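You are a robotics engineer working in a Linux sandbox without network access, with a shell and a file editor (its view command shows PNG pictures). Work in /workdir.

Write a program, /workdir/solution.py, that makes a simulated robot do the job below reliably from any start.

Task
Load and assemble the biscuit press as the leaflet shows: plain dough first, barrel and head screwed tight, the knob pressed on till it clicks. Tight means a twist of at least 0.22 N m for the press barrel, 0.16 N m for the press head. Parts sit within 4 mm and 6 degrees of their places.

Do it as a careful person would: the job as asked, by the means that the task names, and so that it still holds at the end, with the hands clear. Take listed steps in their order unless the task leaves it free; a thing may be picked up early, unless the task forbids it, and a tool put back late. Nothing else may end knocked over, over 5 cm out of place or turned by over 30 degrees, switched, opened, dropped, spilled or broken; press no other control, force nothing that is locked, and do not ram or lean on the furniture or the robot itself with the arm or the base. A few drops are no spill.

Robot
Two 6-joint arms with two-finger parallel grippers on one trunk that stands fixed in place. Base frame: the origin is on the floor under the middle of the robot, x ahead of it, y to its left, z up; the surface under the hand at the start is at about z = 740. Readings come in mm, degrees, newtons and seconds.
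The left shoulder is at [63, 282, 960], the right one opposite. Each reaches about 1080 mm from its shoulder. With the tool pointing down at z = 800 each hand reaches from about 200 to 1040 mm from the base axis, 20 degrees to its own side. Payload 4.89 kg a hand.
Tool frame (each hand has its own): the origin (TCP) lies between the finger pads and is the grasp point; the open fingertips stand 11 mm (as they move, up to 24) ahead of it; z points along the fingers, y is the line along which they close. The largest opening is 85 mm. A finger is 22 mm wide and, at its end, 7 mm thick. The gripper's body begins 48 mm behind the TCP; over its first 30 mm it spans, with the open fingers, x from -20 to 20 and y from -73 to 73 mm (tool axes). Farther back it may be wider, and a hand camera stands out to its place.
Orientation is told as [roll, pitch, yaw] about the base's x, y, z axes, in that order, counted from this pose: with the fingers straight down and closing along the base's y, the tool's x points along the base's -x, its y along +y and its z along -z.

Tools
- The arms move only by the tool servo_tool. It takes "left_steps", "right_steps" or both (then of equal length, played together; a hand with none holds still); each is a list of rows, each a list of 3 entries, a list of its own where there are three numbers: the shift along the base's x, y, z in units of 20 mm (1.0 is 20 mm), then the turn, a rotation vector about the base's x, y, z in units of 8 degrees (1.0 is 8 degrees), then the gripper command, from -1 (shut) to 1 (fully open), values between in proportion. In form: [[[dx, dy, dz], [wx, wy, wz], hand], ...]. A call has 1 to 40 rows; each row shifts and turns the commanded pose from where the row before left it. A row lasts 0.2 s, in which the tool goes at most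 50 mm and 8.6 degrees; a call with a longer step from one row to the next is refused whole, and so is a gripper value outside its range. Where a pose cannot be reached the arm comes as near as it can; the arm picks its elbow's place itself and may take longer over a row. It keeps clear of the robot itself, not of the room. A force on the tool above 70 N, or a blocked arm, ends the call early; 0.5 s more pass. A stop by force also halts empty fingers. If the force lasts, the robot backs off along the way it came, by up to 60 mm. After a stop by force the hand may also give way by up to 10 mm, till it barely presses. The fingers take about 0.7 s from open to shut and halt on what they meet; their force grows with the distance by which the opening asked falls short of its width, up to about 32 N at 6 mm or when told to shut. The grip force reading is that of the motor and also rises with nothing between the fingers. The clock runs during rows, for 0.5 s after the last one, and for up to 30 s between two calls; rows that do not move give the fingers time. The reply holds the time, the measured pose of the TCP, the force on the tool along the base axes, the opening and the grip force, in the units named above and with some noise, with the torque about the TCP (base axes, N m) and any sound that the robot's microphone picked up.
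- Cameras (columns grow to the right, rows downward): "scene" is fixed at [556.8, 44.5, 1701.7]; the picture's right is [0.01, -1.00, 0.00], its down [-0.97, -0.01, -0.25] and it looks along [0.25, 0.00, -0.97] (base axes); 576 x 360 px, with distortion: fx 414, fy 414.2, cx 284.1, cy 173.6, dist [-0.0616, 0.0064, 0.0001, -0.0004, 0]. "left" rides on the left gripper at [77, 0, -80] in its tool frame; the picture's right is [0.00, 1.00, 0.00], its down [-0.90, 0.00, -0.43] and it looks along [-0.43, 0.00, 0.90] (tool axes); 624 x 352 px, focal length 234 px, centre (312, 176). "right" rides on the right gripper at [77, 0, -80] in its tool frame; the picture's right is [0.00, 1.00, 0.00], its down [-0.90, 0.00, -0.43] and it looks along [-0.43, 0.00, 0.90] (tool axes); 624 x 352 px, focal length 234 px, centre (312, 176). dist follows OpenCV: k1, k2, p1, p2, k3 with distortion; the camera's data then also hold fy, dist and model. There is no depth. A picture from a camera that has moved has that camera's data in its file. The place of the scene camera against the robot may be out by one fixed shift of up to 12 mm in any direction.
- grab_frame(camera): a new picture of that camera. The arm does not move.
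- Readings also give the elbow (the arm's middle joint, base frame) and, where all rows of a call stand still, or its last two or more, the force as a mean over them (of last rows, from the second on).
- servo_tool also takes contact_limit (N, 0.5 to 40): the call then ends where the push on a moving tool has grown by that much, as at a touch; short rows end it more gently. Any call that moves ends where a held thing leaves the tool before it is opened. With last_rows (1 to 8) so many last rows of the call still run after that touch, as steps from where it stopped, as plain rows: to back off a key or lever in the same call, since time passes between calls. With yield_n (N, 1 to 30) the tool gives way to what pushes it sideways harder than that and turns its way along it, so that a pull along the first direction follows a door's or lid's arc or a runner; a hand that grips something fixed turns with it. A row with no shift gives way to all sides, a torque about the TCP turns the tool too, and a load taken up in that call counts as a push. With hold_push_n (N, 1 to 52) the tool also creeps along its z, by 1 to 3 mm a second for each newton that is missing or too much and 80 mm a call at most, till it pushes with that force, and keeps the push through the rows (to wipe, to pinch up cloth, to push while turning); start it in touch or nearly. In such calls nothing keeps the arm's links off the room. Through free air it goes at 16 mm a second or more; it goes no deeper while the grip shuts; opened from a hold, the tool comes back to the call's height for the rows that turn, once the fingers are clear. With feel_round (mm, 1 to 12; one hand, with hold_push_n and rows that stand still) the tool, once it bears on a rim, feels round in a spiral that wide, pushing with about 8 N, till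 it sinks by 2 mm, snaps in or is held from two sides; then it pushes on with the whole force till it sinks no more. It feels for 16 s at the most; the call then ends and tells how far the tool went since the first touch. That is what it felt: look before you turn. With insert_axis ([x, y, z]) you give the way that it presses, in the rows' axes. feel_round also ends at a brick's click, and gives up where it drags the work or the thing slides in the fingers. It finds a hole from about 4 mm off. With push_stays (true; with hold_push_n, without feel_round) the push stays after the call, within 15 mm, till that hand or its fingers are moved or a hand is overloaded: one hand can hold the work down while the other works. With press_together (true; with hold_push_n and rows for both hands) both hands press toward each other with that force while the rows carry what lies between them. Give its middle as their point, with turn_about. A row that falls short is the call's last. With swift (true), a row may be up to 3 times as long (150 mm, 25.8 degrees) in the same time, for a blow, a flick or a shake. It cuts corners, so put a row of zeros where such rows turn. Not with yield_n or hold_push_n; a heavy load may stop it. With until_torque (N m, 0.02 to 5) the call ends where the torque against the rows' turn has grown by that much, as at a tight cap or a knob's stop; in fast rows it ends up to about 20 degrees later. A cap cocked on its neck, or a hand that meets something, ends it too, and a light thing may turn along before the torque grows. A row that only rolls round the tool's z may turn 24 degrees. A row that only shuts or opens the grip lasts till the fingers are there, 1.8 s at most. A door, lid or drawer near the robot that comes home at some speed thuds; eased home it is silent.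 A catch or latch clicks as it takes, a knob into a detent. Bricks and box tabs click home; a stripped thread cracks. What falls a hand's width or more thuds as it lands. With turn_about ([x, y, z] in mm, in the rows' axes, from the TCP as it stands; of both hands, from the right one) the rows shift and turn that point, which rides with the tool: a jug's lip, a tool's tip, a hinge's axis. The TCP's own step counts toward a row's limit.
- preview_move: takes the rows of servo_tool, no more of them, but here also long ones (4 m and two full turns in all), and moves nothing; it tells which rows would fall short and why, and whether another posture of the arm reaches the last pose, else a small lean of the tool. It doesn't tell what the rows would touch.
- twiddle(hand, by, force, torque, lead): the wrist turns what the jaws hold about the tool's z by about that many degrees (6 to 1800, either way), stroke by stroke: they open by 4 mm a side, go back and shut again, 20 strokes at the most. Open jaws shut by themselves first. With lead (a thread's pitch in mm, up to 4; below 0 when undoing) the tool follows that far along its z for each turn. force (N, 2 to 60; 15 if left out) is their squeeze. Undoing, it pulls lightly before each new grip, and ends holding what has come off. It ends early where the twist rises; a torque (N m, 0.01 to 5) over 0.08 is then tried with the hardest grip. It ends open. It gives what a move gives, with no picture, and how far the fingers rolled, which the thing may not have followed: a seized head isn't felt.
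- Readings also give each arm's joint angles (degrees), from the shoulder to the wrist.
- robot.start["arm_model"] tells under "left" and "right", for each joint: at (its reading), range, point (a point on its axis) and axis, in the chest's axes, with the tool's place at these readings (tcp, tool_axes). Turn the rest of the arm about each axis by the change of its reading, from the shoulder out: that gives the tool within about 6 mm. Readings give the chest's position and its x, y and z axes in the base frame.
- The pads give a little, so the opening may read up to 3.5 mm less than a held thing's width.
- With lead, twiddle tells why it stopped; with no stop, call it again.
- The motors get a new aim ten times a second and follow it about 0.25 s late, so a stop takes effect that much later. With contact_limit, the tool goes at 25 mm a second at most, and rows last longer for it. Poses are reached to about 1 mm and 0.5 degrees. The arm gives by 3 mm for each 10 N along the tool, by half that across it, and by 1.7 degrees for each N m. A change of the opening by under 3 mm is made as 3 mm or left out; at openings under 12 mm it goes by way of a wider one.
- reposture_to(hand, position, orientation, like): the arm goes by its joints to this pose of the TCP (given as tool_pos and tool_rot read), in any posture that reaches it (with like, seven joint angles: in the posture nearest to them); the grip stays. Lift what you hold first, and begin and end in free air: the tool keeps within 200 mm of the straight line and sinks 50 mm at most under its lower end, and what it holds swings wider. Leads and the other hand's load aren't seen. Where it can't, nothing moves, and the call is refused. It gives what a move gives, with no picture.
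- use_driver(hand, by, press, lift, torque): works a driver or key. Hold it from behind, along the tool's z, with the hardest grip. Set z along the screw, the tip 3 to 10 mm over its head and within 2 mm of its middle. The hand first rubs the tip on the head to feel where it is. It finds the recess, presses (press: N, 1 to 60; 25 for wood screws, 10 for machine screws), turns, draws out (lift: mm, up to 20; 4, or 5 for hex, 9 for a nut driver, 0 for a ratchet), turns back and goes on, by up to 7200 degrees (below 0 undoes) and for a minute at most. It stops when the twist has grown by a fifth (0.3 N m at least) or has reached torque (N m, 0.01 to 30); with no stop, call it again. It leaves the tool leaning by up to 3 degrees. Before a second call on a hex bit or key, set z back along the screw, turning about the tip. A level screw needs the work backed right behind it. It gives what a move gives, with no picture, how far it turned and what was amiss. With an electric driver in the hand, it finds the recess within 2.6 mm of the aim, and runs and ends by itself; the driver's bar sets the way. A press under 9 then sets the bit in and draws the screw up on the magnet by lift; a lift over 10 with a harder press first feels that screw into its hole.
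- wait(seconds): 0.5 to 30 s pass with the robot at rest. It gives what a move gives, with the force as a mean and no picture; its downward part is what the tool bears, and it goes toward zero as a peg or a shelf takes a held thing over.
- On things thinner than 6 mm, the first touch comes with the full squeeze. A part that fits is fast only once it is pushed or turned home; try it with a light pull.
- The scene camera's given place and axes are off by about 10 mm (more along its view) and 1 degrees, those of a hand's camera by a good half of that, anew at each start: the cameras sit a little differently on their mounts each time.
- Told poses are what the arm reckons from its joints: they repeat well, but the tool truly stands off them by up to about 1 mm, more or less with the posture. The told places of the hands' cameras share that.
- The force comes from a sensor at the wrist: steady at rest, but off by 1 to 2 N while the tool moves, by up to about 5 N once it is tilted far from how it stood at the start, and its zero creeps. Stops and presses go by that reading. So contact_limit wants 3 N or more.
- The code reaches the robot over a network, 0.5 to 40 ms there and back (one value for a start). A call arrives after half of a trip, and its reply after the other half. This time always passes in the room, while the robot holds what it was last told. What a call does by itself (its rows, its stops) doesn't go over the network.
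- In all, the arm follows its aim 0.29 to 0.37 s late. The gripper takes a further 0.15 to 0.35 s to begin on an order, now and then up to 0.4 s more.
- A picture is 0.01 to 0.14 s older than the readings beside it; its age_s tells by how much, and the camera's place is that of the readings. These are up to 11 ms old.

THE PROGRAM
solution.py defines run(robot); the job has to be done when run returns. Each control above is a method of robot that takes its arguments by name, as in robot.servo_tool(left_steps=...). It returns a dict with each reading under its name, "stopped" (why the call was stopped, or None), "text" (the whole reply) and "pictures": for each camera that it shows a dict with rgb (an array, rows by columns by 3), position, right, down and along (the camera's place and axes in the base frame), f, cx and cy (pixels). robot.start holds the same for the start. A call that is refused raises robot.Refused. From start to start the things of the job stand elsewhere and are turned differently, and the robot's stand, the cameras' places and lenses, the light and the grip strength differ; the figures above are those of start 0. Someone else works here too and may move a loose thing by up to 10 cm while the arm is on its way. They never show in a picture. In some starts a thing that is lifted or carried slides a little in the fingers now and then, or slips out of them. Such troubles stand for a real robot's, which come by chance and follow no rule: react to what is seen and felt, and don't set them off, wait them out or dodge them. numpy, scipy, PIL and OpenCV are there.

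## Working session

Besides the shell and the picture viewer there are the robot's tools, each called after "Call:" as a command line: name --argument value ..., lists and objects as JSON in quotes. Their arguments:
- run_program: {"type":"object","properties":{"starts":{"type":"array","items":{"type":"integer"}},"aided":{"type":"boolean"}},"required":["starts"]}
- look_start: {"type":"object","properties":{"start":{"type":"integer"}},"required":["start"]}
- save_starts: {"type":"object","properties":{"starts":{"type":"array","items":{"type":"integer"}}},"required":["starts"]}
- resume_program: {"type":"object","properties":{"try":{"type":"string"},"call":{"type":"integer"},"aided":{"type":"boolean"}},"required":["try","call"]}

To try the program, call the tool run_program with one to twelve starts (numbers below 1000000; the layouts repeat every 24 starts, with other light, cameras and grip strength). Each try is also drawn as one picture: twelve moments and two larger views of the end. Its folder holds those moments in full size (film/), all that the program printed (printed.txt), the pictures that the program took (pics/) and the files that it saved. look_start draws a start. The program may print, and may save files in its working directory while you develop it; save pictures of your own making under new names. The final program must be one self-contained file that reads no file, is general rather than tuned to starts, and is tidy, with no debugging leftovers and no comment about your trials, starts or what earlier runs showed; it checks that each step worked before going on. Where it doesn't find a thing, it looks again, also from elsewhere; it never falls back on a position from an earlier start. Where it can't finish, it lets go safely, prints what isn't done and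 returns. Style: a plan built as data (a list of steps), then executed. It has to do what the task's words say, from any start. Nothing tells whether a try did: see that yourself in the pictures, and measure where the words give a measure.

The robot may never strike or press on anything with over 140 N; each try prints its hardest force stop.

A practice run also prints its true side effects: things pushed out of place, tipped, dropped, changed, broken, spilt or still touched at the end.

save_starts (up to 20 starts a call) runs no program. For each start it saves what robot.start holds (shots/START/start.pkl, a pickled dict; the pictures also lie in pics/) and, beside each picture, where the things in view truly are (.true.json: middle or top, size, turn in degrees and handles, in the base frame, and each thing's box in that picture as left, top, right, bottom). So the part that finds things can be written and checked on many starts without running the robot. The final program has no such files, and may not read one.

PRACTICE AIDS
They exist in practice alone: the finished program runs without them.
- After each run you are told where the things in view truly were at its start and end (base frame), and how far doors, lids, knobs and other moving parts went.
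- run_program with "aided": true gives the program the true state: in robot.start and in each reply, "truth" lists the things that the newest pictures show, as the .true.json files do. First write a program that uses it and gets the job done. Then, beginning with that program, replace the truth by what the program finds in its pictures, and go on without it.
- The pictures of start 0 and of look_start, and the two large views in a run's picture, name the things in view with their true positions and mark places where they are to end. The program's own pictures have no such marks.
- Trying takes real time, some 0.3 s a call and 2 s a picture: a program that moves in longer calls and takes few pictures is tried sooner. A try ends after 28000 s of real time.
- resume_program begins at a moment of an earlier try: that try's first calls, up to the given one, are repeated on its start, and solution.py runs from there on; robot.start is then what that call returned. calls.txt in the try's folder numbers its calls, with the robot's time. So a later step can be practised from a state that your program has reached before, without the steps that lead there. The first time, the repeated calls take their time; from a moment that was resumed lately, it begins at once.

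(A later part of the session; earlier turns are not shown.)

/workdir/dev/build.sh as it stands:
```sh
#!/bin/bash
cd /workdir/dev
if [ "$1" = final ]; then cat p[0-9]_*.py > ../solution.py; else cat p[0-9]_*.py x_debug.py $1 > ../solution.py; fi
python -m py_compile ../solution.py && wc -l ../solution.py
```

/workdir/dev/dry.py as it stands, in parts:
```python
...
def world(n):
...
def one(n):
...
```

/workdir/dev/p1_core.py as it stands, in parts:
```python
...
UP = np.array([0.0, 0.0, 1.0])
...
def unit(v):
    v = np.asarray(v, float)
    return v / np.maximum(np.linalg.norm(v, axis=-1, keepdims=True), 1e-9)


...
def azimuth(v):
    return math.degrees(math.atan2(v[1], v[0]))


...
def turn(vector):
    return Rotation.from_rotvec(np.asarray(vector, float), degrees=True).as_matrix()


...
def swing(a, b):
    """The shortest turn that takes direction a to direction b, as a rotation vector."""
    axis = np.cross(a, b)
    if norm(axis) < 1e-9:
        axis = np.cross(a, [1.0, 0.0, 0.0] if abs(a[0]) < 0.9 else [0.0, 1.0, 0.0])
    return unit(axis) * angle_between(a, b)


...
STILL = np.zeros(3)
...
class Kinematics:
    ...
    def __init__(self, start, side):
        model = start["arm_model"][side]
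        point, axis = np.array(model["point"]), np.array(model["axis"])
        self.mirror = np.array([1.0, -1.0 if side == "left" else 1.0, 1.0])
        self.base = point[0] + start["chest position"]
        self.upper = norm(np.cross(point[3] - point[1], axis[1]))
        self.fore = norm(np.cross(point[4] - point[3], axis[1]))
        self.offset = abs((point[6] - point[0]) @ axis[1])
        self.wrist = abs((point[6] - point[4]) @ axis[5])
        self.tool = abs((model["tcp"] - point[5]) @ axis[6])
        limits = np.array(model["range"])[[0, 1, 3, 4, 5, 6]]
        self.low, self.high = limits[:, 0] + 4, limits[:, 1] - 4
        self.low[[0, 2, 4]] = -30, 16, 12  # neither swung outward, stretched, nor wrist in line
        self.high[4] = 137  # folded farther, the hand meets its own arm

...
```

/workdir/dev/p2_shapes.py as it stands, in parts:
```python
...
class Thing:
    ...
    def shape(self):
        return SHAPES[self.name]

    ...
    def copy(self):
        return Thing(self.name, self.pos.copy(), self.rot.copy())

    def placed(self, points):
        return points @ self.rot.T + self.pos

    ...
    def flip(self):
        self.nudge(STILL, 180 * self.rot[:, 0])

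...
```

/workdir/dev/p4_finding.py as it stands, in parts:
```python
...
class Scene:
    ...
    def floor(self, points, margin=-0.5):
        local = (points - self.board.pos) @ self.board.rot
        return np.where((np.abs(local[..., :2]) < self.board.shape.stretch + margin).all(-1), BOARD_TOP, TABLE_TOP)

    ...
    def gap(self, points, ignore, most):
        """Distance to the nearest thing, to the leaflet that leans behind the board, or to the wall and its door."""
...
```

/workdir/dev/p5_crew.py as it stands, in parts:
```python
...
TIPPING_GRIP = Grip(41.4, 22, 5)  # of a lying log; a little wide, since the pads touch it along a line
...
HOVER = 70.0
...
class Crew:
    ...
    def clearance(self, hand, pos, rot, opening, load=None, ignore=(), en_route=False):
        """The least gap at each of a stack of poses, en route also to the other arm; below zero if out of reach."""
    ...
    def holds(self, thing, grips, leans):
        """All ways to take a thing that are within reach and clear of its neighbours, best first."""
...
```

```bash
cd /workdir/dev; cat p5_crew.py
```

```text
# ------------------------------------------------------------------------------------ handling

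@dataclass(frozen=True)
class Grip:
    width: float  # of the part between the pads
    height: float  # of the pads' contact above the part's underside
    depth: float  # how far the fingertips reach past that contact

    @property
    def reach(self):
        """From the TCP to the part's underside, with the fingers along its axis."""
        return self.height - self.depth + tip_length(self.width)


@dataclass(frozen=True)
class Part:
    seat: float  # of its underside above the foot's underside
    lean: float  # how far the hand may lean while fitting it
    fitting: list  # the grips by which it can be fitted
    moving: list  # the grips by which it can be moved or stood up
    soft: bool = False  # it takes only a light grip
    slender: bool = False  # it does not stand by itself
    rocking: float = 0.0  # a tilt from which it falls back onto its underside


PARTS = {
    "foot": Part(0, 0, [], [Grip(64.4, 22, 3.5)], rocking=45),
    "disc": Part(16, 16, [Grip(49.2, 1, 5.5), Grip(49.2, 1, 0.5)], [Grip(49.2, 1, 5.5), Grip(49.2, 1, 0.5)], rocking=60),
    "barrel": Part(18, 0, [Grip(48.8, 86, 14)], [Grip(48.8, 86, 14), *(Grip(48.8, height, 8) for height in (52, 70, 34, 16))]),
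    "plain": Part(18, 24, [Grip(40.6, 26, 8)], [Grip(40.6, 26, 8)], soft=True),
    "cocoa": Part(53, 24, [Grip(40.6, 26, 8)], [Grip(40.6, 26, 8)], soft=True),
    "piston": Part(88, 16, [Grip(22, 21, 5)], [Grip(22, 21, 5), Grip(42, 5, 3)], rocking=45),
    "head": Part(109, 0, [Grip(59.6, 8, 5)], [Grip(59.6, 8, 5), Grip(59.6, 11, 3), Grip(22, 21, 3)], rocking=45),
    "rod": Part(100, 88, [Grip(10, 96, 11), Grip(10, 85, 3.5)], [Grip(10, height, 3.5) for height in (85, 55, 25, 100, 10)], slender=True),
    "knob": Part(198, 0, [Grip(35.7, 14, 9)], [Grip(35.7, 14, 9), Grip(35.7, 14, 4)]),
}
TIPPING_GRIP = Grip(41.4, 22, 5)  # of a lying log; a little wide, since the pads touch it along a line
BALANCED_GRIPS = [Grip(width, 17.5, 5) for width in (41.4, 41.4, 41.0, 40.6)]  # at its middle; snugger try by try
HOVER = 70.0
CARRY = 42.0  # the height over the board at which a load is carried
SLIDE_EVIDENCE = 0.1  # how much better a new place in the fingers has to fit the picture
SHOVE_POSES = ((0, 0), (180, 0), (0, 30), (180, -30), (180, -55))  # yaw from the way of the push, and lean
ELBOW_ROOM = 12.0  # the least gap around a thing that is set down
CROWDING = 40.0  # the gap under which a neighbour can be in the way of a hand


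@dataclass
class Hold:
    """A way to hold a thing."""
    hand: Hand
    thing: Thing  # in the tool frame
    pos: np.ndarray  # of the tool as it takes the thing
    rot: np.ndarray
    width: float
    opening: float  # around the thing, before and after
    lean: float  # of the tool against the thing's axis
    cost: float
    sight: Thing = None  # where the camera saw it last

    @property
    def part(self):
        return PARTS[self.thing.name]

    @property
    def play(self):
        """How far the thing can slide before it falls out."""
        return tip_length(self.width) - self.thing.lowest

    def poses(self, underside, yaw, tilt=0.0):
        """Tool poses that put the middle of the thing's underside at a point."""
        rot = upright(yaw, tilt) @ turn(swing(self.thing.axis, -UP))
        return underside - rot @ self.thing.pos, rot


class Crew:
    """The two hands at work: looks around, moves clear of things, picks parts up and sets them down."""

    def __init__(self, robot):
        self.robot = robot
        self.hands = [Hand(robot, "left"), Hand(robot, "right")]
        self.scene = None
        self.site = None  # where the press is to be built
        self.fitted = []  # the parts that are in the foot
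        self.tried = []  # the holds begun so far; one that has failed is not the first choice again

    def other(self, hand):
        return self.hands[hand is self.hands[0]]

    def loose(self):
        return [name for name in SEARCH_ORDER if name not in self.fitted
                and not any(hand.hold and hand.hold.thing.name == name for hand in self.hands)]

    def seat(self, name):
        return self.known("foot").pos + PARTS[name].seat * UP

    def rim_height(self):
        """The height of the top of what is built so far."""
        return max(self.seat(name)[2] + SHAPES[name].height for name in ("foot", *self.fitted))

    def restack(self):
        """Puts the fitted parts where the foot is."""
        if self.fitted and "foot" in self.scene.things:
            self.scene.things.update({name: Thing(name, self.seat(name)) for name in self.fitted})
            self.scene.summit = at_height(self.seat("foot"), self.rim_height())

    # moving

    def clearance(self, hand, pos, rot, opening, load=None, ignore=(), en_route=False):
        """The least gap at each of a stack of poses, en route also to the other arm; below zero if out of reach."""
        points = hand_points(round(opening))
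        if load is not None:
            points = np.vstack([points, load.placed(load.shape.hull), load.placed(load.shape.skin)])
        pos = np.broadcast_to(pos, rot.shape[:-1])
        result = np.full(len(rot), -99.0)
        near = hand.kin.slack(pos, rot) > (-4 if en_route else 1)
        for chosen, radius in ((hand.kin.solve(pos[near], rot[near])[1], LINK_RADIUS),
                               (points @ rot[near].transpose(0, 2, 1) + pos[near, None], 0)):
            gap = np.minimum(self.scene.gap(chosen, ignore, radius + 30) - radius,
                             4 * (chosen[..., 2] - radius - self.scene.floor(chosen, margin=5)))
            if en_route:
                gap = np.minimum(gap, self.other(hand).distance(chosen) - radius)
            result[near] = np.minimum(result[near] if radius == 0 else 99, gap.min(-1))
        return result

    def way(self, hand, pos, rot):
        """The stops of a way to a pose that is clear of everything and climbs the least, or None."""
        load = hand.hold.thing if hand.hold else None
        opening = hand.opening if load else max(hand.opening, hand.asked)
        gaps = lambda poses: self.clearance(hand, *poses, opening, load, en_route=True)
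        ends = [(hand.pos, hand.rot), (pos, rot)]
        at_ends = gaps([np.array(values) for values in zip(*ends)]) - 2
        level = max(hand.pos[2], pos[2], 930 if load is None and norm((pos - hand.pos)[:2]) > 150 else 0)
        detours = sorted(product((0, 30, 60, 100, 150, 200), (0, 60, 130)), key=sum)
        detours += [(pos[2] - level, 0), *product((hand.pos[2] - level + 40, hand.pos[2] - level), (130, 220))]
        for wanted, (lift, pull) in product((18, 6, 2), detours):
            overhead = [(at_height(p - pull * unit(at_height(p - hand.kin.base, 0)), level + lift), r) for p, r in ends]
            stops = [ends[0], *overhead, ends[1]]
            legs = [hand.route(a, b) for a, b in zip(stops, stops[1:])]
            needed = np.minimum((at_ends[0], at_ends.min() if norm(pos - hand.pos) < 40 else wanted, at_ends[1]), wanted)
            if all(leg is not None and gaps(leg).min() >= margin for leg, margin in zip(legs, needed)):
                return [stop for stop, before in zip(stops[1:], stops) if norm(stop[0] - before[0]) > 0.5 or stop is overhead[1]]
        return None

    def travel(self, hand, pos, rot):
        stops = self.way(hand, pos, rot)
        if stops is None:
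            raise Trouble(f"the {hand.side} hand has no free way to {np.round(pos)}")
        for stop in stops:
            hand.go(*stop, stride=25 if hand.hold else 40)
        hand.check_hold()

    def carry(self, hand, pos, rot):
        """Takes a load to a pose, low and around other things for as much of the way as there is a lane."""
        def free(start, goal):
            leg = hand.route(start, goal)
            gap = lambda sag: self.clearance(hand, leg[0] - sag * UP, leg[1], hand.opening, hand.hold.thing, en_route=True)[1:].min()
            return leg is not None and gap(0) > 10 and gap(min(hand.hold.play, 22)) > 0

        stages = [at_height(pos + back * heading(angle), min(hand.pos[2], pos[2]))
                  for back in (80, 130, 190) for angle in range(0, 360, 30) if back < norm((pos - hand.pos)[:2]) - 20]
        for stage in sorted(stages, key=lambda stage: norm(stage - hand.pos) + 2 * norm(stage - pos)):
            if free((hand.pos, hand.rot), (stage, rot)) and free((at_height(stage, pos[2]), rot), (pos, rot)):
                hand.go(stage, rot)
                break
        self.travel(hand, pos, rot)

    def park(self, hand):
        middle = self.scene.board.pos[1]
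        pos = np.array([500.0, np.clip(hand.sign * 420.0, middle - 450, middle + 290), 1060.0])
        if norm(hand.pos - pos) > 10:
            self.travel(hand, pos, upright(0))

    # looking

    def views(self, hand, poses):
        self.park(self.other(hand))
        hand.asked = FULL_OPENING
        pictures = []
        for pos, rot in poses:
            pos = np.array(pos, float)
            if self.clearance(hand, pos, rot[None], FULL_OPENING)[0] > 20:
                self.travel(hand, pos, rot)
                pictures.append(hand.look())
        return pictures

    def overview(self):
        (x, y, _), pictures = self.scene.board.pos, []
        for hand in sorted(self.hands, key=lambda hand: -hand.pos[0]):
            side, over = hand.sign, (min(x - 40, 780), 0.7 * y + 110 * hand.sign)
            pictures += self.views(hand, [((x - 110, y + 150 * side, 1080), upright(0, 12)),
                                          ((*over, 1020), upright(90 * side)),
                                          ((*over, 1020), upright(-90 * side)),
                                          ((*over, 940), upright(-140 * side)),
                                          ((x - 80, y + 280 * side, 960), upright(0, 12))])
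        return pictures

    def find_the_board(self):
        pictures = [Picture(self.robot.start["pictures"][hand.side], hand) for hand in self.hands]
        for height, lean in ((1100, 10), (1160, 20), (None, None)):
            board = find_board(pictures)
            if board:
                self.scene = Scene(board)
                return
            for hand in self.hands if height else ():
                hand.go(np.array([620.0, 250.0 * hand.sign, height]), upright(0, lean))
                pictures.append(hand.look())
        raise Trouble("the board is not in sight")

    def survey(self):
        """Finds all loose things; the first time also the board and the cameras' true places."""
        if self.scene is None:
            self.find_the_board()
        scene, pictures = self.scene, self.overview()
        fresh = not scene.white
        if fresh:
            scene.calibrate(pictures, self.hands)
        self.search(self.loose(), pictures)
        if fresh:
            crisp = [thing for thing in scene.others() if thing.name in ("foot", "head", "piston", "disc", "barrel") and thing.tilt < 2]
            adjust([scene.board, *crisp], pictures, scene.others(), lambda thing: standing_at(round(thing.pos[2]))(thing),
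                   (3, 2, 1.5, 1.5), self.hands)
        for hand in self.hands:
            missing = [name for name in self.loose() if name not in scene.things]
            if missing:
                x, y, _ = scene.board.pos
                pictures += self.views(hand, [((x + ahead, y + aside * hand.sign, 925), upright(yaw * hand.sign, 15))
                                              for aside in (80, 230, 370) for ahead, yaw in ((-130, -30), (0, 30))])
                self.search(missing, pictures)

    def search(self, names, pictures):
        """Finds these things anew; those that are plain to see come first, so that no other is taken for them."""
        for name in [*names, *self.fitted * ("foot" in names)]:
            self.scene.forget(name)
        for least, name in product((SURE_MATCH, GOOD_MATCH)[len(names) == 1:], sorted(names, key=SEARCH_ORDER.index)):
            if name not in self.scene.things:
                self.scene.search(name, pictures, GOOD_MATCH if name in ("foot", "holder") else least)
                self.restack()

    def known(self, name):
        if name not in self.scene.things:
            raise Trouble(f"the {name} is not in sight")
        return self.scene.things[name]

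    def viewpoints(self, hand, thing):
        """Two close, slanting views of a thing from different sides."""
        yaw, lean, back = np.array(list(product(range(-165, 180, 15), (10, 30), (0, 45, 90)))).T
        rot = upright(yaw, lean)
        sight = rot @ hand.lens_axes[2]
        eye = thing.middle - (140 + back[:, None] + thing.shape.extent) * sight
        pos, skin = eye - rot @ LENS_PLACE, thing.placed(thing.shape.skin[::4])
        usable = np.flatnonzero(self.clearance(hand, pos, rot, FULL_OPENING) > 22)
        if not len(usable):
            return []
        hidden = np.array([sum(other.hides(skin, eye[k], 0).mean() for other in self.scene.others(thing.name)) for k in usable])
        merit = (0.6 * lean - 0.08 * np.abs(yaw) - 0.6 * back)[usable] - 60 * hidden
        apart = np.degrees(np.arccos(np.clip(sight[usable] @ sight[usable].T, -1, 1)))
        pairs = merit + merit[:, None] + np.minimum(apart, 80)
        return [(pos[k], rot[k]) for k in usable[list(np.unravel_index(pairs.argmax(), pairs.shape))]]

    def close_views(self, thing):
        for hand in sorted(self.hands, key=lambda hand: norm(thing.pos - hand.kin.base) + 0.1 * norm(thing.pos - hand.pos)):
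            poses = self.viewpoints(hand, thing)
            if poses:
                return self.views(hand, poses)
        raise Trouble(f"no camera gets near the {thing.name}")

    def inspect(self, name):
        """Looks closely at a thing, and at the whole table again if it or a neighbour has been moved."""
        scene, pictures = self.scene, self.close_views(self.known(name))
        self.search([name], pictures)
        if name not in scene.things or any(scene.gone(other, pictures) for other in scene.others(name, *self.fitted)):
            self.survey()
            self.search([name], self.close_views(self.known(name)))
        return self.known(name)

    # picking up and setting down

    def tries(self, thing):
        return sum(hold.thing.name == thing.name for hold in self.tried)

    def holds(self, thing, grips, leans):
        """All ways to take a thing that are within reach and clear of its neighbours, best first."""
        yaw, lean = np.array(list(product(azimuth(thing.axis) * (thing.tilt > 3) + np.arange(0, 360, 15), leans))).T
        rot = turn(swing(UP, thing.axis)) @ upright(yaw, lean)
        slant = np.degrees(np.arccos(np.clip(-rot[:, 2, 2], -1, 1)))
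        usable = (slant < 66) & (np.abs(rot[:, 2, 1]) < 0.13)
        wanted = 0
        if PARTS[thing.name].soft:  # square fingertips would land on it; the more they slant, the better they slide past
< truncated lines 291-303 >
...       best[k] &= room < 4
                    repeats = sum(norm(old.pos - pos[k]) < 25 and norm(turn_vector(old.rot @ rot[k].T)) < 25 for old in self.tried)
                    cost = (abs(max(slant[k], abs(lean[k])) - wanted) + 4 * max(0, 9 - room) + 2 * (8 - play) + 2 * rank
                            + 10 * repeats + 0.02 * norm(hand.pos - pos[k]) + 0.02 * norm(turn_vector(rot[k] @ FINGERS_DOWN)))
                    found.append(Hold(hand, thing.seen_from(pos[k], rot[k]), pos[k], rot[k], grip.width, opening, lean[k], cost))
        return sorted(found, key=lambda hold: hold.cost)

    def approach(self, hand, pos, rot, opening):
        """Brings an empty hand over a pose, if it has a free way there."""
        self.park(self.other(hand))
        hand.asked = opening
        if self.way(hand, pos + HOVER * UP, rot) is None:
            return False
        self.travel(hand, pos + HOVER * UP, rot)
        return True

    def grasp(self, hold):
        """Takes a thing with the hand that hovers over it."""
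        hand, scene = hold.hand, self.scene
        thing = scene.things[hold.thing.name]
        self.tried.append(hold)
        picture, before = hand.look(), thing.pos.copy()
        adjust([thing], [picture], [scene.board, *scene.others()], only_shifted, (4, 2, 1.5))
        if norm(thing.pos - before) > 4 or scene.match(thing, [picture]) < GOOD_MATCH:
            raise Trouble(f"the {thing.name} is no longer where it was seen")
        pos = hold.pos + thing.pos - before
        hand.go(pos + 36 * UP, hold.rot)
        if hold.part.soft:
            hand.slip_over(pos, hold.width)
        elif hold.play < 2:
            hand.reach_for(thing.name, pos, hold.rot)
            hand.pinch_off(hold.width)
        else:
            hand.reach_for(thing.name, pos, hold.rot)
            hand.grip(0)
        held = hold.thing = hold.thing.carried(pos, hold.rot).seen_from(hand.pos, hand.rot)
        held.nudge(held.middle * [0, -1, 0], swing(held.axis, held.axis * [1, 0, 1]))  # the pads square it up
        hand.hold = hold
        del scene.things[thing.name]
        hand.check_hold()
        hold.sight = held.copy() if hold.part.slender else self.sight_of_load(hand.look(), held)

    def pick(self, hold):
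        hand, stride = hold.hand, 2 if hold.play < 2 else 10
        self.grasp(hold)
        hand.go(hand.pos + max(BOARD_TOP + CARRY - hand.load.lowest, 20) * UP, hold.rot, stride)
        self.follow_load(hand, hand.look())

    def sight_of_load(self, picture, near):
        """Where a picture shows a held thing that is near this place; both in the tool frame."""
        expected = near.carried(picture.tool_pos, picture.tool_rot)
        frame = np.kron(np.eye(2), picture.tool_rot.T) / np.array([2, 0.3, 4, 0.3, 4, 0.3])[:, None]
        between_pads = lambda thing: (frame, frame @ np.r_[expected.middle - thing.middle, swing(thing.axis, expected.axis)])
        thing = expected.copy()
        adjust([thing], [picture], [], between_pads, (8, 5, 3, 2, 1.5))
        return thing.seen_from(picture.tool_pos, picture.tool_rot)

    def follow_load(self, hand, picture):
        """Checks that the held thing is still there, and keeps track of it if it has slid in the fingers."""
        hand.check_hold()
        hold, sights = hand.hold, []
        if hold.part.soft and self.scene.colour_share(hand.load, picture) < 0.5:
            hand.lose_hold()
        if hold.part.slender and abs(hold.lean) > 45:  # across the fingers, its outline does not tell its distance
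            return
        shown = lambda sight: self.scene.outline(sight.carried(picture.tool_pos, picture.tool_rot), [picture])
        for slid in np.arange(0, hold.play, 4):
            near = hold.sight.copy()
            near.nudge(slid * unit(-hand.rot[2] * [1, 0, 1]))
            sight = self.sight_of_load(picture, near)
            sights.append((shown(sight) - 0.002 * slid, sight))
        merit, now = max(sights, key=lambda pair: pair[0])
        if merit > shown(hold.sight) + SLIDE_EVIDENCE:
            hold.thing.nudge(now.middle - hold.sight.middle, swing(hold.sight.axis, now.axis))
            hold.sight = now

    def release(self, hand, opening=None):
        hold, hand.hold = hand.hold, None
        hand.grip(opening or hold.opening)

    def put_off(self, hand):
        """Leaves the held thing on the board as it is, and lifts the hand off it."""
        load = self.scene.things[hand.hold.thing.name] = hand.load
        if load.name in TWO_ENDED:
            self.scene.tops[load.name] = load.axis + 0.3 * UP
        self.release(hand)
        hand.go(hand.pos + HOVER * UP, hand.rot, stride=15)

    def places(self, hold, spots, tilt):
        """The best tool pose that sets a held thing down at one of these spots, or None."""
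        hand, load = hold.hand, hold.thing
        yaw, sign = np.array(list(product(range(-180, 180, 15), (-1, 1) if tilt else (1,)))).T
        pos, rot = hold.poses(STILL, yaw, sign * tilt)
        hull = load.placed(load.shape.hull)
        overhang = max(tip_length(hold.width) + 1.5 - hull[:, 2].max(), 0)  # of the fingertips, past a thin thing
        pos = -(rot @ load.middle) * [1, 1, 0] + (overhang - (hull @ rot[:, 2].T).min(0))[:, None] * UP
        for spot in spots:
            gap = np.min([self.clearance(hand, spot + pos + height * UP, rot, opening, carried, [load.name])
                          for height, opening, carried in ((0, hold.width, None), (0, hold.opening, None), (5, hold.width, load),
                                                           (HOVER / 2, hold.opening, load), (HOVER, hold.opening, load))], 0)
            if gap.max() > 3:
                toward_arm = rot @ load.axis @ unit((hand.kin.base - spot) * [1, 1, 0])
                best = np.argmax(np.minimum(gap, 12) - 99 * (gap <= 3) + 10 * toward_arm - 0.01 * norm(turn_vector(rot @ hold.rot.T)))
                return spot + pos[best], rot[best]
        return None

    def set_down(self, hand, spots, tilt=0.0):
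        """Sets the held thing down at this tilt, or at another if it has shifted too far in the fingers for that."""
        name = hand.hold.thing.name
        for looked in (False, True):
            tilts = (tilt, tilt + 12, max(tilt, hand.hold.part.rocking), 180 - hand.hold.thing.tilt, 90)
            place = next(filter(None, (self.places(hand.hold, spots, tilt) for tilt in tilts)), None)
            if place is None:
                raise Trouble(f"there is no free place for the {name}")
            pos, rot = place
            self.carry(hand, at_height(pos, max(pos[2] + 40, hand.pos[2] - 25)), rot)
            if not looked:
                self.follow_load(hand, hand.look())
        hand.feel((pos[2] + 8 - hand.pos[2]) * UP, limit=4, stride=4)
        hand.feel((pos[2] - (1 if hand.hold.part.soft else 5) - hand.pos[2]) * UP, limit=3)
        self.put_off(hand)

    def handy_spots(self, hands, name):
        """Roomy places on the board near these hands and away from the press, the best first."""
        spots = self.scene.spots(name)
        room = np.min([np.full(len(spots), 50), *self.scene.room(name, spots).values()], 0)
        wish = np.array([self.scene.board.pos[0] - 90, 170 * np.mean([hand.sign for hand in hands]), BOARD_TOP])
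        crowding = 0 if self.site is None else np.maximum(140 - norm(spots - self.site), 0)
        strain = sum(5 * np.maximum(15 - hand.kin.slack_over(spots, 940), 0) for hand in hands)
        order = np.argsort(0.15 * norm(spots - wish) + crowding + strain - room)
        return spots[order[room[order] > ELBOW_ROOM]][:240:12]

    def move(self, thing, spots=None, takers=()):
        """Stands a thing up at a place handy also for the takers, or lays it there with its top toward the arm, if it can."""
        part = PARTS[thing.name]
        limp = part.soft and thing.tilt > 45
        holds = self.holds(thing, BALANCED_GRIPS[:self.tries(thing) + 1][-1:] if limp else part.moving, np.arange(-135, 136, 15))
        for tilt in [90] if part.slender or limp else sorted({0, part.rocking, 90 * (thing.tilt > 45)}):
            for hold in [hold for hold in holds if abs(hold.lean) - tilt < 66][:30]:
                choice = self.handy_spots({hold.hand, *takers}, thing.name) if spots is None else spots
                if self.places(hold, choice, tilt) and self.approach(hold.hand, hold.pos, hold.rot, hold.opening):
                    self.pick(hold)
                    self.set_down(hold.hand, choice, tilt)
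                    return True
        return False

    def tippings(self, thing):
        """The ways to tip a lying log over a rim until it stands or falls onto that end: (merit, (hold, positions, rots))."""
        scene, reverse = self.scene, thing.copy()
        reverse.flip()
        for log in (log for log in (thing, reverse) if log.tilt < 100):
            spin = swing(log.axis, UP)
            rim = log.pos - log.shape.radius * np.cross(unit(spin), log.axis)
            turns = turn(np.linspace(STILL, spin, 13))
            body = rim + (log.placed(log.shape.hull) - rim) @ turns.transpose(0, 2, 1)
            floors = scene.floor(body[-1].mean(0), margin=-8), scene.floor(body[-1], margin=-2).max()
            if (floors != scene.floor(rim)).any() or scene.gap(body[3:], [log.name], 9).min() < 0:
                continue
            for hold, steps in product(self.holds(log, [TIPPING_GRIP], np.arange(-75, 76, 15)), (13, 10)):
                pos, rot = rim + turns[:steps] @ (hold.pos - rim), turns[:steps] @ hold.rot
                away = pos[-1] + np.array([0, 0.2, 0.5, 1])[:, None] * HOVER * UP
                gap = min(self.clearance(hold.hand, pos, rot, hold.width, ignore=[log.name]).min(),
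                          self.clearance(hold.hand, away, rot[[-1] * 4], hold.opening, ignore=[log.name]).min())
                if gap > 2:
                    yield 3 * min(gap, 9) + 8 * steps - hold.cost, (hold, pos, rot)

    def tip_up(self, thing):
        """Stands a lying log up where it is, if it can; carried on its side it would swivel out of the light grip."""
        for hold, positions, rots in best_of(self.tippings(thing), 20):
            hand = hold.hand
            if (self.approach(hand, hold.pos, hold.rot, hold.opening)
                    and self.clearance(hand, positions + HOVER * UP, rots, hold.opening, en_route=True).min() > 10):
                self.grasp(hold)
                for pos, rot in zip(positions + hand.pos - positions[0], rots):
                    hand.go(pos, rot)
                self.put_off(hand)
                return True
        return False

    def relocate(self, thing, spots=None, takers=()):
        """Moves a thing; if no hand gets at it, moves a part that crowds it instead, or else pushes it into the open."""
        if (PARTS[thing.name].soft and thing.tilt > 45 and self.tip_up(thing)) or self.move(thing, spots, takers):
            return
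        gaps = {other.name: other.distance(thing.placed(thing.shape.hull)).min() for other in self.scene.others(thing.name, "foot", "holder")
                if other.name in self.loose() and self.scene.seat_in_holder(other) is None}
        if not any(self.move(self.inspect(name)) for name in sorted(gaps, key=gaps.get) if gaps[name] < CROWDING):
            self.shove(thing)

    def shoves(self, thing):
        """The ways to push a thing clear of its neighbours: (merit, (hand, start, rot, shift))."""
        scene, skin = self.scene, thing.placed(np.vstack([thing.shape.hull, thing.shape.skin]))
        low = skin[:, 2].min()
        for angle, length in product(range(0, 360, 15), (25, 50)):
            way = heading(angle)
            track = np.linspace(0, length, 6)[:, None] * way
            room = scene.gap(skin + track[:, None], [thing.name], 40).min(1)
            falls = low > BOARD_TOP + 3 or (scene.floor(skin + track[-1]) < scene.floor(skin)).mean() > 0.1
            ahead, aside = (skin - thing.middle) @ way, (skin - thing.middle) @ heading(angle + 90)
            misses = ahead[np.abs(aside) < 4].min(initial=99) > ahead.min() + 15
            if falls or misses or room.min() < min(room[0], 3) - 1.5:
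                continue
            behind = thing.middle + way * (ahead.min() - 16)
            for hand, (spin, lean), share in product(self.hands, SHOVE_POSES, (0.2, 0.45, 0.7)):
                rot = upright(angle + spin, lean)
                start = at_height(behind, low + max(share * np.ptp(skin[:, 2]), 0.8)) - rot[:, 2] * tip_length(0)
                poses = start + np.vstack([track, HOVER / 2 * UP, HOVER * UP])
                gap = self.clearance(hand, poses, np.array([rot] * len(poses)), 0, ignore=[thing.name]).min()
                if gap > 3:
                    yield room[-1] + 0.1 * (length - abs(lean)) + min(gap, 10) - 5 * share, (hand, start, rot, track[-1] + 5 * way)

    def shove(self, thing):
        """Pushes a thing that no hand can take into the open, with the shut fingers."""
        for hand, start, rot, shift in best_of(self.shoves(thing), 20):
            if self.approach(hand, start, rot, 0):
                if hand.feel(-HOVER * UP, limit=4, stride=4) < 2.5:
                    hand.feel(shift, limit=6, stride=3)
                    thing.nudge((hand.pos - start) * [0.9, 0.9, 0])
                hand.go(hand.pos - 4 * unit(shift) + HOVER * UP, rot, stride=15)
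                return
        raise Trouble(f"there is no way to take the {thing.name}")

    def pose_at_press(self, hold, rise):
        """A tool pose that has the held thing upright, so high over its seat, or None."""
        name = hold.thing.name
        pos, rot = hold.poses(self.seat(name), np.arange(-180, 180, 15))
        heights = (rise, rise + 15)
        gap = np.min([self.clearance(hold.hand, pos + h * UP, rot, hold.opening, ignore=[name, "foot", *self.fitted]) for h in heights], 0)
        slack = np.min([hold.hand.kin.slack(pos + h * UP, rot) for h in heights], 0)
        best = np.argmax(np.minimum(gap, 25) + np.minimum(slack, 15) - 0.02 * norm(turn_vector(rot @ hold.rot.T)))
        return (pos[best] + rise * UP, rot[best]) if gap[best] > 5 else None

    def fetch(self, name, rise, takers=()):
        """Picks a part up the way that it is fitted, with one of the takers if any are named; may first stand it up."""
        part = PARTS[name]
        for _ in range(6):
            thing = self.inspect(name)
            if thing.tilt < 5 or part.slender:
                holds = self.holds(thing, part.fitting, np.arange(-part.lean, part.lean + 1, 8))
                for hold in [hold for hold in holds if hold.hand in (takers or self.hands)][:30]:
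                    if self.pose_at_press(hold, rise) and self.approach(hold.hand, hold.pos, hold.rot, hold.opening):
                        self.pick(hold)
                        return hold.hand
            self.relocate(thing, takers=takers if thing.tilt < 5 else ())
        raise Trouble(f"the {name} does not stay upright")
```

```bash
cd /workdir/dev; timeout 280 python dry.py -v 208 | cut -c1-700; cp p1_core.py /tmp/p1.bak; sed -i 's/self.high\[4\] = 137/self.high[4] = 176/' p1_core.py; ./build.sh; timeout 280 python dry.py -v 208 | cut -c1-700; cp /tmp/p1.bak p1_core.py; ./build.sh; head -20 lib.py
```

```text
208 FAIL picks 76 foot 776,-5 68s slack -2 hands (26, 'tighten the barrel') | no tip cocoa | load the cocoa dough: the cocoa does not stay upright
    foot:r0 >(776,-5,0) disc:l0 barrel:l0 [r az110 z801] plain:r16 tip False knob:r0 >(656,-173,0) tip False cocoa:r-45 >(668,-89,90) tip False cocoa:r-45 >(668,-89,90) tip False cocoa:r45 >(668,-89,90) tip False cocoa:r-45 >(668,-89,90) tip False cocoa:r45 >(668,-89,90) tip False cocoa:r-45 >(668,-89,90) tip False cocoa:r45 >(668,-89,90) tip False cocoa:r-75 >(668,-89,90) tip False cocoa:r-45 >(668,-89,90) tip False cocoa:r75 >(668,-89,90) tip False cocoa:r45 >(668,-89,90) tip False cocoa:r-75 >(668,-89,90) tip False cocoa:r-45 >(668,-89,90) tip False cocoa:r75 >(668,-89,90) tip False cocoa:r45 >(668,-89,90) tip False cocoa:r-75 >(668,-89,90) tip False cocoa:r-45 >(668,-89,90) tip False coc
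2208 ../solution.py
208 FAIL picks 76 foot 776,-5 75s slack -2 hands (26, 'tighten the barrel') | no tip cocoa | load the cocoa dough: the cocoa does not stay upright
    foot:r0 >(776,-5,0) disc:l0 barrel:l0 [r az110 z801] plain:r16 tip False knob:r0 >(656,-173,0) tip False cocoa:r-45 >(668,-89,90) tip False cocoa:r-45 >(668,-89,90) tip False cocoa:r45 >(668,-89,90) tip False cocoa:r-45 >(668,-89,90) tip False cocoa:r45 >(668,-89,90) tip False cocoa:r-45 >(668,-89,90) tip False cocoa:r45 >(668,-89,90) tip False cocoa:r-75 >(668,-89,90) tip False cocoa:r-45 >(668,-89,90) tip False cocoa:r75 >(668,-89,90) tip False cocoa:r45 >(668,-89,90) tip False cocoa:r-75 >(668,-89,90) tip False cocoa:r-45 >(668,-89,90) tip False cocoa:r75 >(668,-89,90) tip False cocoa:r45 >(668,-89,90) tip False cocoa:r-75 >(668,-89,90) tip False cocoa:r-45 >(668,-89,90) tip False coc
2208 ../solution.py
import glob,time,sys,types
for f in sorted(glob.glob('/workdir/dev/p[0-9]_*.py')): exec(compile(open(f).read(),f,'exec'))
from data import load,sheet
NAMES={'foot':'biscuit press foot','disc':'star disc','plain':'plain dough log','cocoa':'cocoa dough log','piston':'press piston','rod':'press rod','barrel':'press barrel','head':'press head','knob':'press knob','holder':'beech holder','board':'green prep board'}
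def setup(s):
    d=load(s); robot=types.SimpleNamespace(start=d['start'])
    hands={k:Hand(robot,k) for k in('left','right')}
    return d,hands
def pic_of(e,hands):
    h=hands[e['side']]; h.opening=e['opening']; h.pos=e['pos']; p=Picture(e['pic'],h); p.tag=e['tag']; return p
def true_things(T):
    out={}
    for k,n in NAMES.items():
        o=T.get(n)
        if not o: continue
        c=np.array(o['centre']); R=np.eye(3)
        if k=='holder': R=turn(o['yaw']*UP)
        if k=='board': R=turn((o['yaw']+90)*UP)
        if o['tilt']>3:
            if k!='barrel': continue
```

```bash
cd /workdir/dev; sed -n 288,306p p5_crew.py; cat > /tmp/t208.py <<'EOF'
import sys; sys.argv=['x']
exec(open('dry.py').read().split("if __name__")[0])
st,board,W=world(208)
print('board',board.pos, azimuth(board.rot[:,0]))
for k,t in W.items(): print(k,np.round(t.middle),round(t.tilt), round(azimuth(t.axis)))
n=[0]
orig=O['tip_up']
def tu(c,t):
    n[0]+=1
    if n[0]>=3:
        sc=c.scene
        print('cocoa',np.round(t.middle),t.tilt,azimuth(t.axis))
        for k,o in sc.things.items(): print('  ',k,np.round(o.middle),round(o.tilt))
        rev=t.copy(); rev.flip()
        for log in (t,rev):
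            spin=swing(log.axis,UP); rim=log.pos-log.shape.radius*np.cross(unit(spin),log.axis)
            turns=turn(np.linspace(STILL,spin,13)); body=rim+(log.placed(log.shape.hull)-rim)@turns.transpose(0,2,1)
            print(' floors',sc.floor(body[-1].mean(0),margin=-8),sc.floor(body[-1],margin=-2).max(),sc.floor(rim),'gap',sc.gap(body[3:],[log.name],9).min())
            hs=c.holds(log,[TIPPING_GRIP],np.arange(-75,76,15)); print(' holds',len(hs))
            for hold in hs:
              for steps in (13,10):
                pos, rot = rim + turns[:steps] @ (hold.pos - rim), turns[:steps] @ hold.rot
                away = pos[-1] + np.array([0, 0.2, 0.5, 1])[:, None] * HOVER * UP
                print('   ',hold.hand.side,hold.lean,steps,c.clearance(hold.hand,pos,rot,hold.width,ignore=[log.name]).round(), c.clearance(hold.hand, away, rot[[-1] * 4], hold.opening, ignore=[log.name]).round())
        raise KeyboardInterrupt
    return orig(c,t)
O['tip_up']=tu
try: one(208)
except KeyboardInterrupt: pass
EOF
PYTHONPATH=.:$PYTHONPATH timeout 280 python /tmp/t208.py 2>&1 | cut -c1-200 | head -70
```

```text
        usable = (slant < 66) & (np.abs(rot[:, 2, 1]) < 0.13)
        wanted = 0
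        if PARTS[thing.name].soft:  # square fingertips would land on it; the more they slant, the better they slide past
            usable &= np.abs(lean) >= 15
            wanted = 24 * (self.tries(thing) > 0)
        rot, slant, lean, found = rot[usable], slant[usable], lean[usable], []
        for hand, (rank, grip) in product(self.hands, enumerate(grips)):
            pos = thing.pos + grip.height * thing.axis + (grip.depth - tip_length(grip.width)) * rot[:, :, 2]
            best = self.clearance(hand, pos, rot, grip.width, ignore=[thing.name]) > 1
            for play in (8.0, 4.0):
                opening, trying = min(grip.width + 2 * play, FULL_OPENING), np.flatnonzero(best)
                above = pos[trying] + np.array([0, 0.2, 0.45, 0.7, 1])[:, None, None] * HOVER * UP
                gap = np.min([self.clearance(hand, p, rot[trying], opening, ignore=[thing.name]) for p in above], 0)
                own = thing.distance(hand_points(round(opening)) @ rot[trying].transpose(0, 2, 1) + above[..., None, :]).min((0, 2), initial=9)
                for k, room in zip(trying[(gap > 1.5) & (own > 1)], gap[(gap > 1.5) & (own > 1)]):
                    best[k] &= room < 4
                    repeats = sum(norm(old.pos - pos[k]) < 25 and norm(turn_vector(old.rot @ rot[k].T)) < 25 for old in self.tried)
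                    cost = (abs(max(slant[k], abs(lean[k])) - wanted) + 4 * max(0, 9 - room) + 2 * (8 - play) + 2 * rank
                            + 10 * repeats + 0.02 * norm(hand.pos - pos[k]) + 0.02 * norm(turn_vector(rot[k] @ FINGERS_DOWN)))
board [791.  47. 740.] 0.0
foot [855. -75. 766.] 0 0
disc [832. 237. 793.] 0 0
plain [681. -31. 770.] 0 0
rod [832. 167. 813.] 0 0
barrel [752. 117. 802.] 0 0
head [915. 111. 765.] 0 0
knob [ 858. -199.  764.] 0 0
holder [832. 207. 767.] 0 0
cocoa [ 897. -217.  772.] 93 -120
piston [ 742. -192.  773.] 27 -140
cocoa [668. -89. 772.] 89.99999999999994 -149.99999999999997
   holder [832. 207. 767.] 0
   head [915. 111. 765.] 0
   rod [832. 167. 813.] 0
   piston [ 742. -192.  773.] 27
   foot [776.  -5. 766.] 0
   disc [776.  -5. 769.] 0
   barrel [776.  -5. 820.] 0
   plain [776.  -5. 788.] 0
   knob [ 656. -173.  764.] 0
   cocoa [668. -89. 772.] 90
 floors 752.0 752.0 752.0 gap 9.0
 holds 12
    right -45.0 13 [ 14.  21.  27.  30.  30.  30.  30.  15.  -0.  -1.  -0.  -2. -99.] [-99. -99. -99. -99.]
    right -45.0 10 [14. 21. 27. 30. 30. 30. 30. 15. -0. -1.] [-1. -1. 13. 30.]
    right 45.0 13 [ 14.  21.  27.  30.  30.  13.   2.   0.  -1. -99. -99. -99. -99.] [-99. -99. -99. -99.]
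    right 45.0 10 [ 14.  21.  27.  30.  30.  13.   2.   0.  -1. -99.] [-99. -99. -99. -99.]
    left -45.0 13 [14. 21. 27. 30. 30. 30. 30. 15. -0. -1. -0. -2. -2.] [ -2.  -1.  -1. -99.]
    left -45.0 10 [14. 21. 27. 30. 30. 30. 30. 15. -0. -1.] [-1. -1. 13. 30.]
    left 45.0 13 [ 14.  21.  27.  30.  30.  13.   2.   0.  -1.   0.  -1.  -6. -12.] [-12.  -3.  -1. -99.]
    left 45.0 10 [14. 21. 27. 30. 30. 13.  2.  0. -1.  0.] [ 0.  0.  0. 21.]
    right -60.0 13 [ 20.  27.  30.  30.  30.  23.   7.  -0.  -0.  -1. -99. -99. -99.] [-99. -99. -99. -99.]
    right -60.0 10 [20. 27. 30. 30. 30. 23.  7. -0. -0. -1.] [-1. -1.  0. 20.]
    right 60.0 13 [ 20.  27.  30.  17.  -1.  -1.  -1. -99. -99. -99. -99. -99. -99.] [-99. -99. -99. -99.]
    right 60.0 10 [ 20.  27.  30.  17.  -1.  -1.  -1. -99. -99. -99.] [-99. -99. -99. -99.]
    left -60.0 13 [ 20.  27.  30.  30.  30.  23.   7.  -0.  -0.  -1.  -2. -99. -99.] [-99. -99. -99. -99.]
    left -60.0 10 [20. 27. 30. 30. 30. 23.  7. -0. -0. -1.] [-1. -1.  0. 20.]
    left 60.0 13 [ 20.  27.  30.  17.  -1.  -1.  -1.  -2.  -1.  -4.  -9. -99. -99.] [-99. -99. -99. -99.]
    left 60.0 10 [20. 27. 30. 17. -1. -1. -1. -2. -1. -4.] [-4. -1. -1.  1.]
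    right -75.0 13 [ 27.  30.  30.  30.  12.  -1.   1.  -1. -99. -99. -99. -99. -99.] [-99. -99. -99. -99.]
    right -75.0 10 [ 27.  30.  30.  30.  12.  -1.   1.  -1. -99. -99.] [-99. -99. -99. -99.]
    right 75.0 13 [ 27.  22.   6.   2.   0.  -1. -99. -99. -99. -99. -99. -99. -99.] [-99. -99. -99. -99.]
    right 75.0 10 [ 27.  22.   6.   2.   0.  -1. -99. -99. -99. -99.] [-99. -99. -99. -99.]
    left -75.0 13 [ 27.  30.  30.  30.  12.  -1.   1.  -1.  -2. -99. -99. -99. -99.] [-99. -99. -99. -99.]
    left -75.0 10 [ 27.  30.  30.  30.  12.  -1.   1.  -1.  -2. -99.] [-99. -99. -99. -99.]
    left 75.0 13 [ 27.  22.   6.   2.   0.  -1.  -2.  -9. -16. -99. -99. -99. -99.] [-99. -99. -99. -99.]
    left 75.0 10 [ 27.  22.   6.   2.   0.  -1.  -2.  -9. -16. -99.] [-99. -99. -99. -99.]
 floors 740.0 752.0 752.0 gap 9.0
 holds 2
    right 75.0 13 [  15.   30.   30.   30.   30.   28.   24.   20.   16.   12.  -32. -162.
 -326.] [-326. -270. -186.  -46.]
    right 75.0 10 [15. 30. 30. 30. 30. 28. 24. 20. 16. 12.] [10. 21. 30. 30.]
    left 75.0 13 [ 15.  30.  30.  30.  30.  28.  24.  20.  16. -99. -99. -99. -99.] [-99. -99. -99. -99.]
    left 75.0 10 [ 15.  30.  30.  30.  30.  28.  24.  20.  16. -99.] [-99. -99. -99. -99.]
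```

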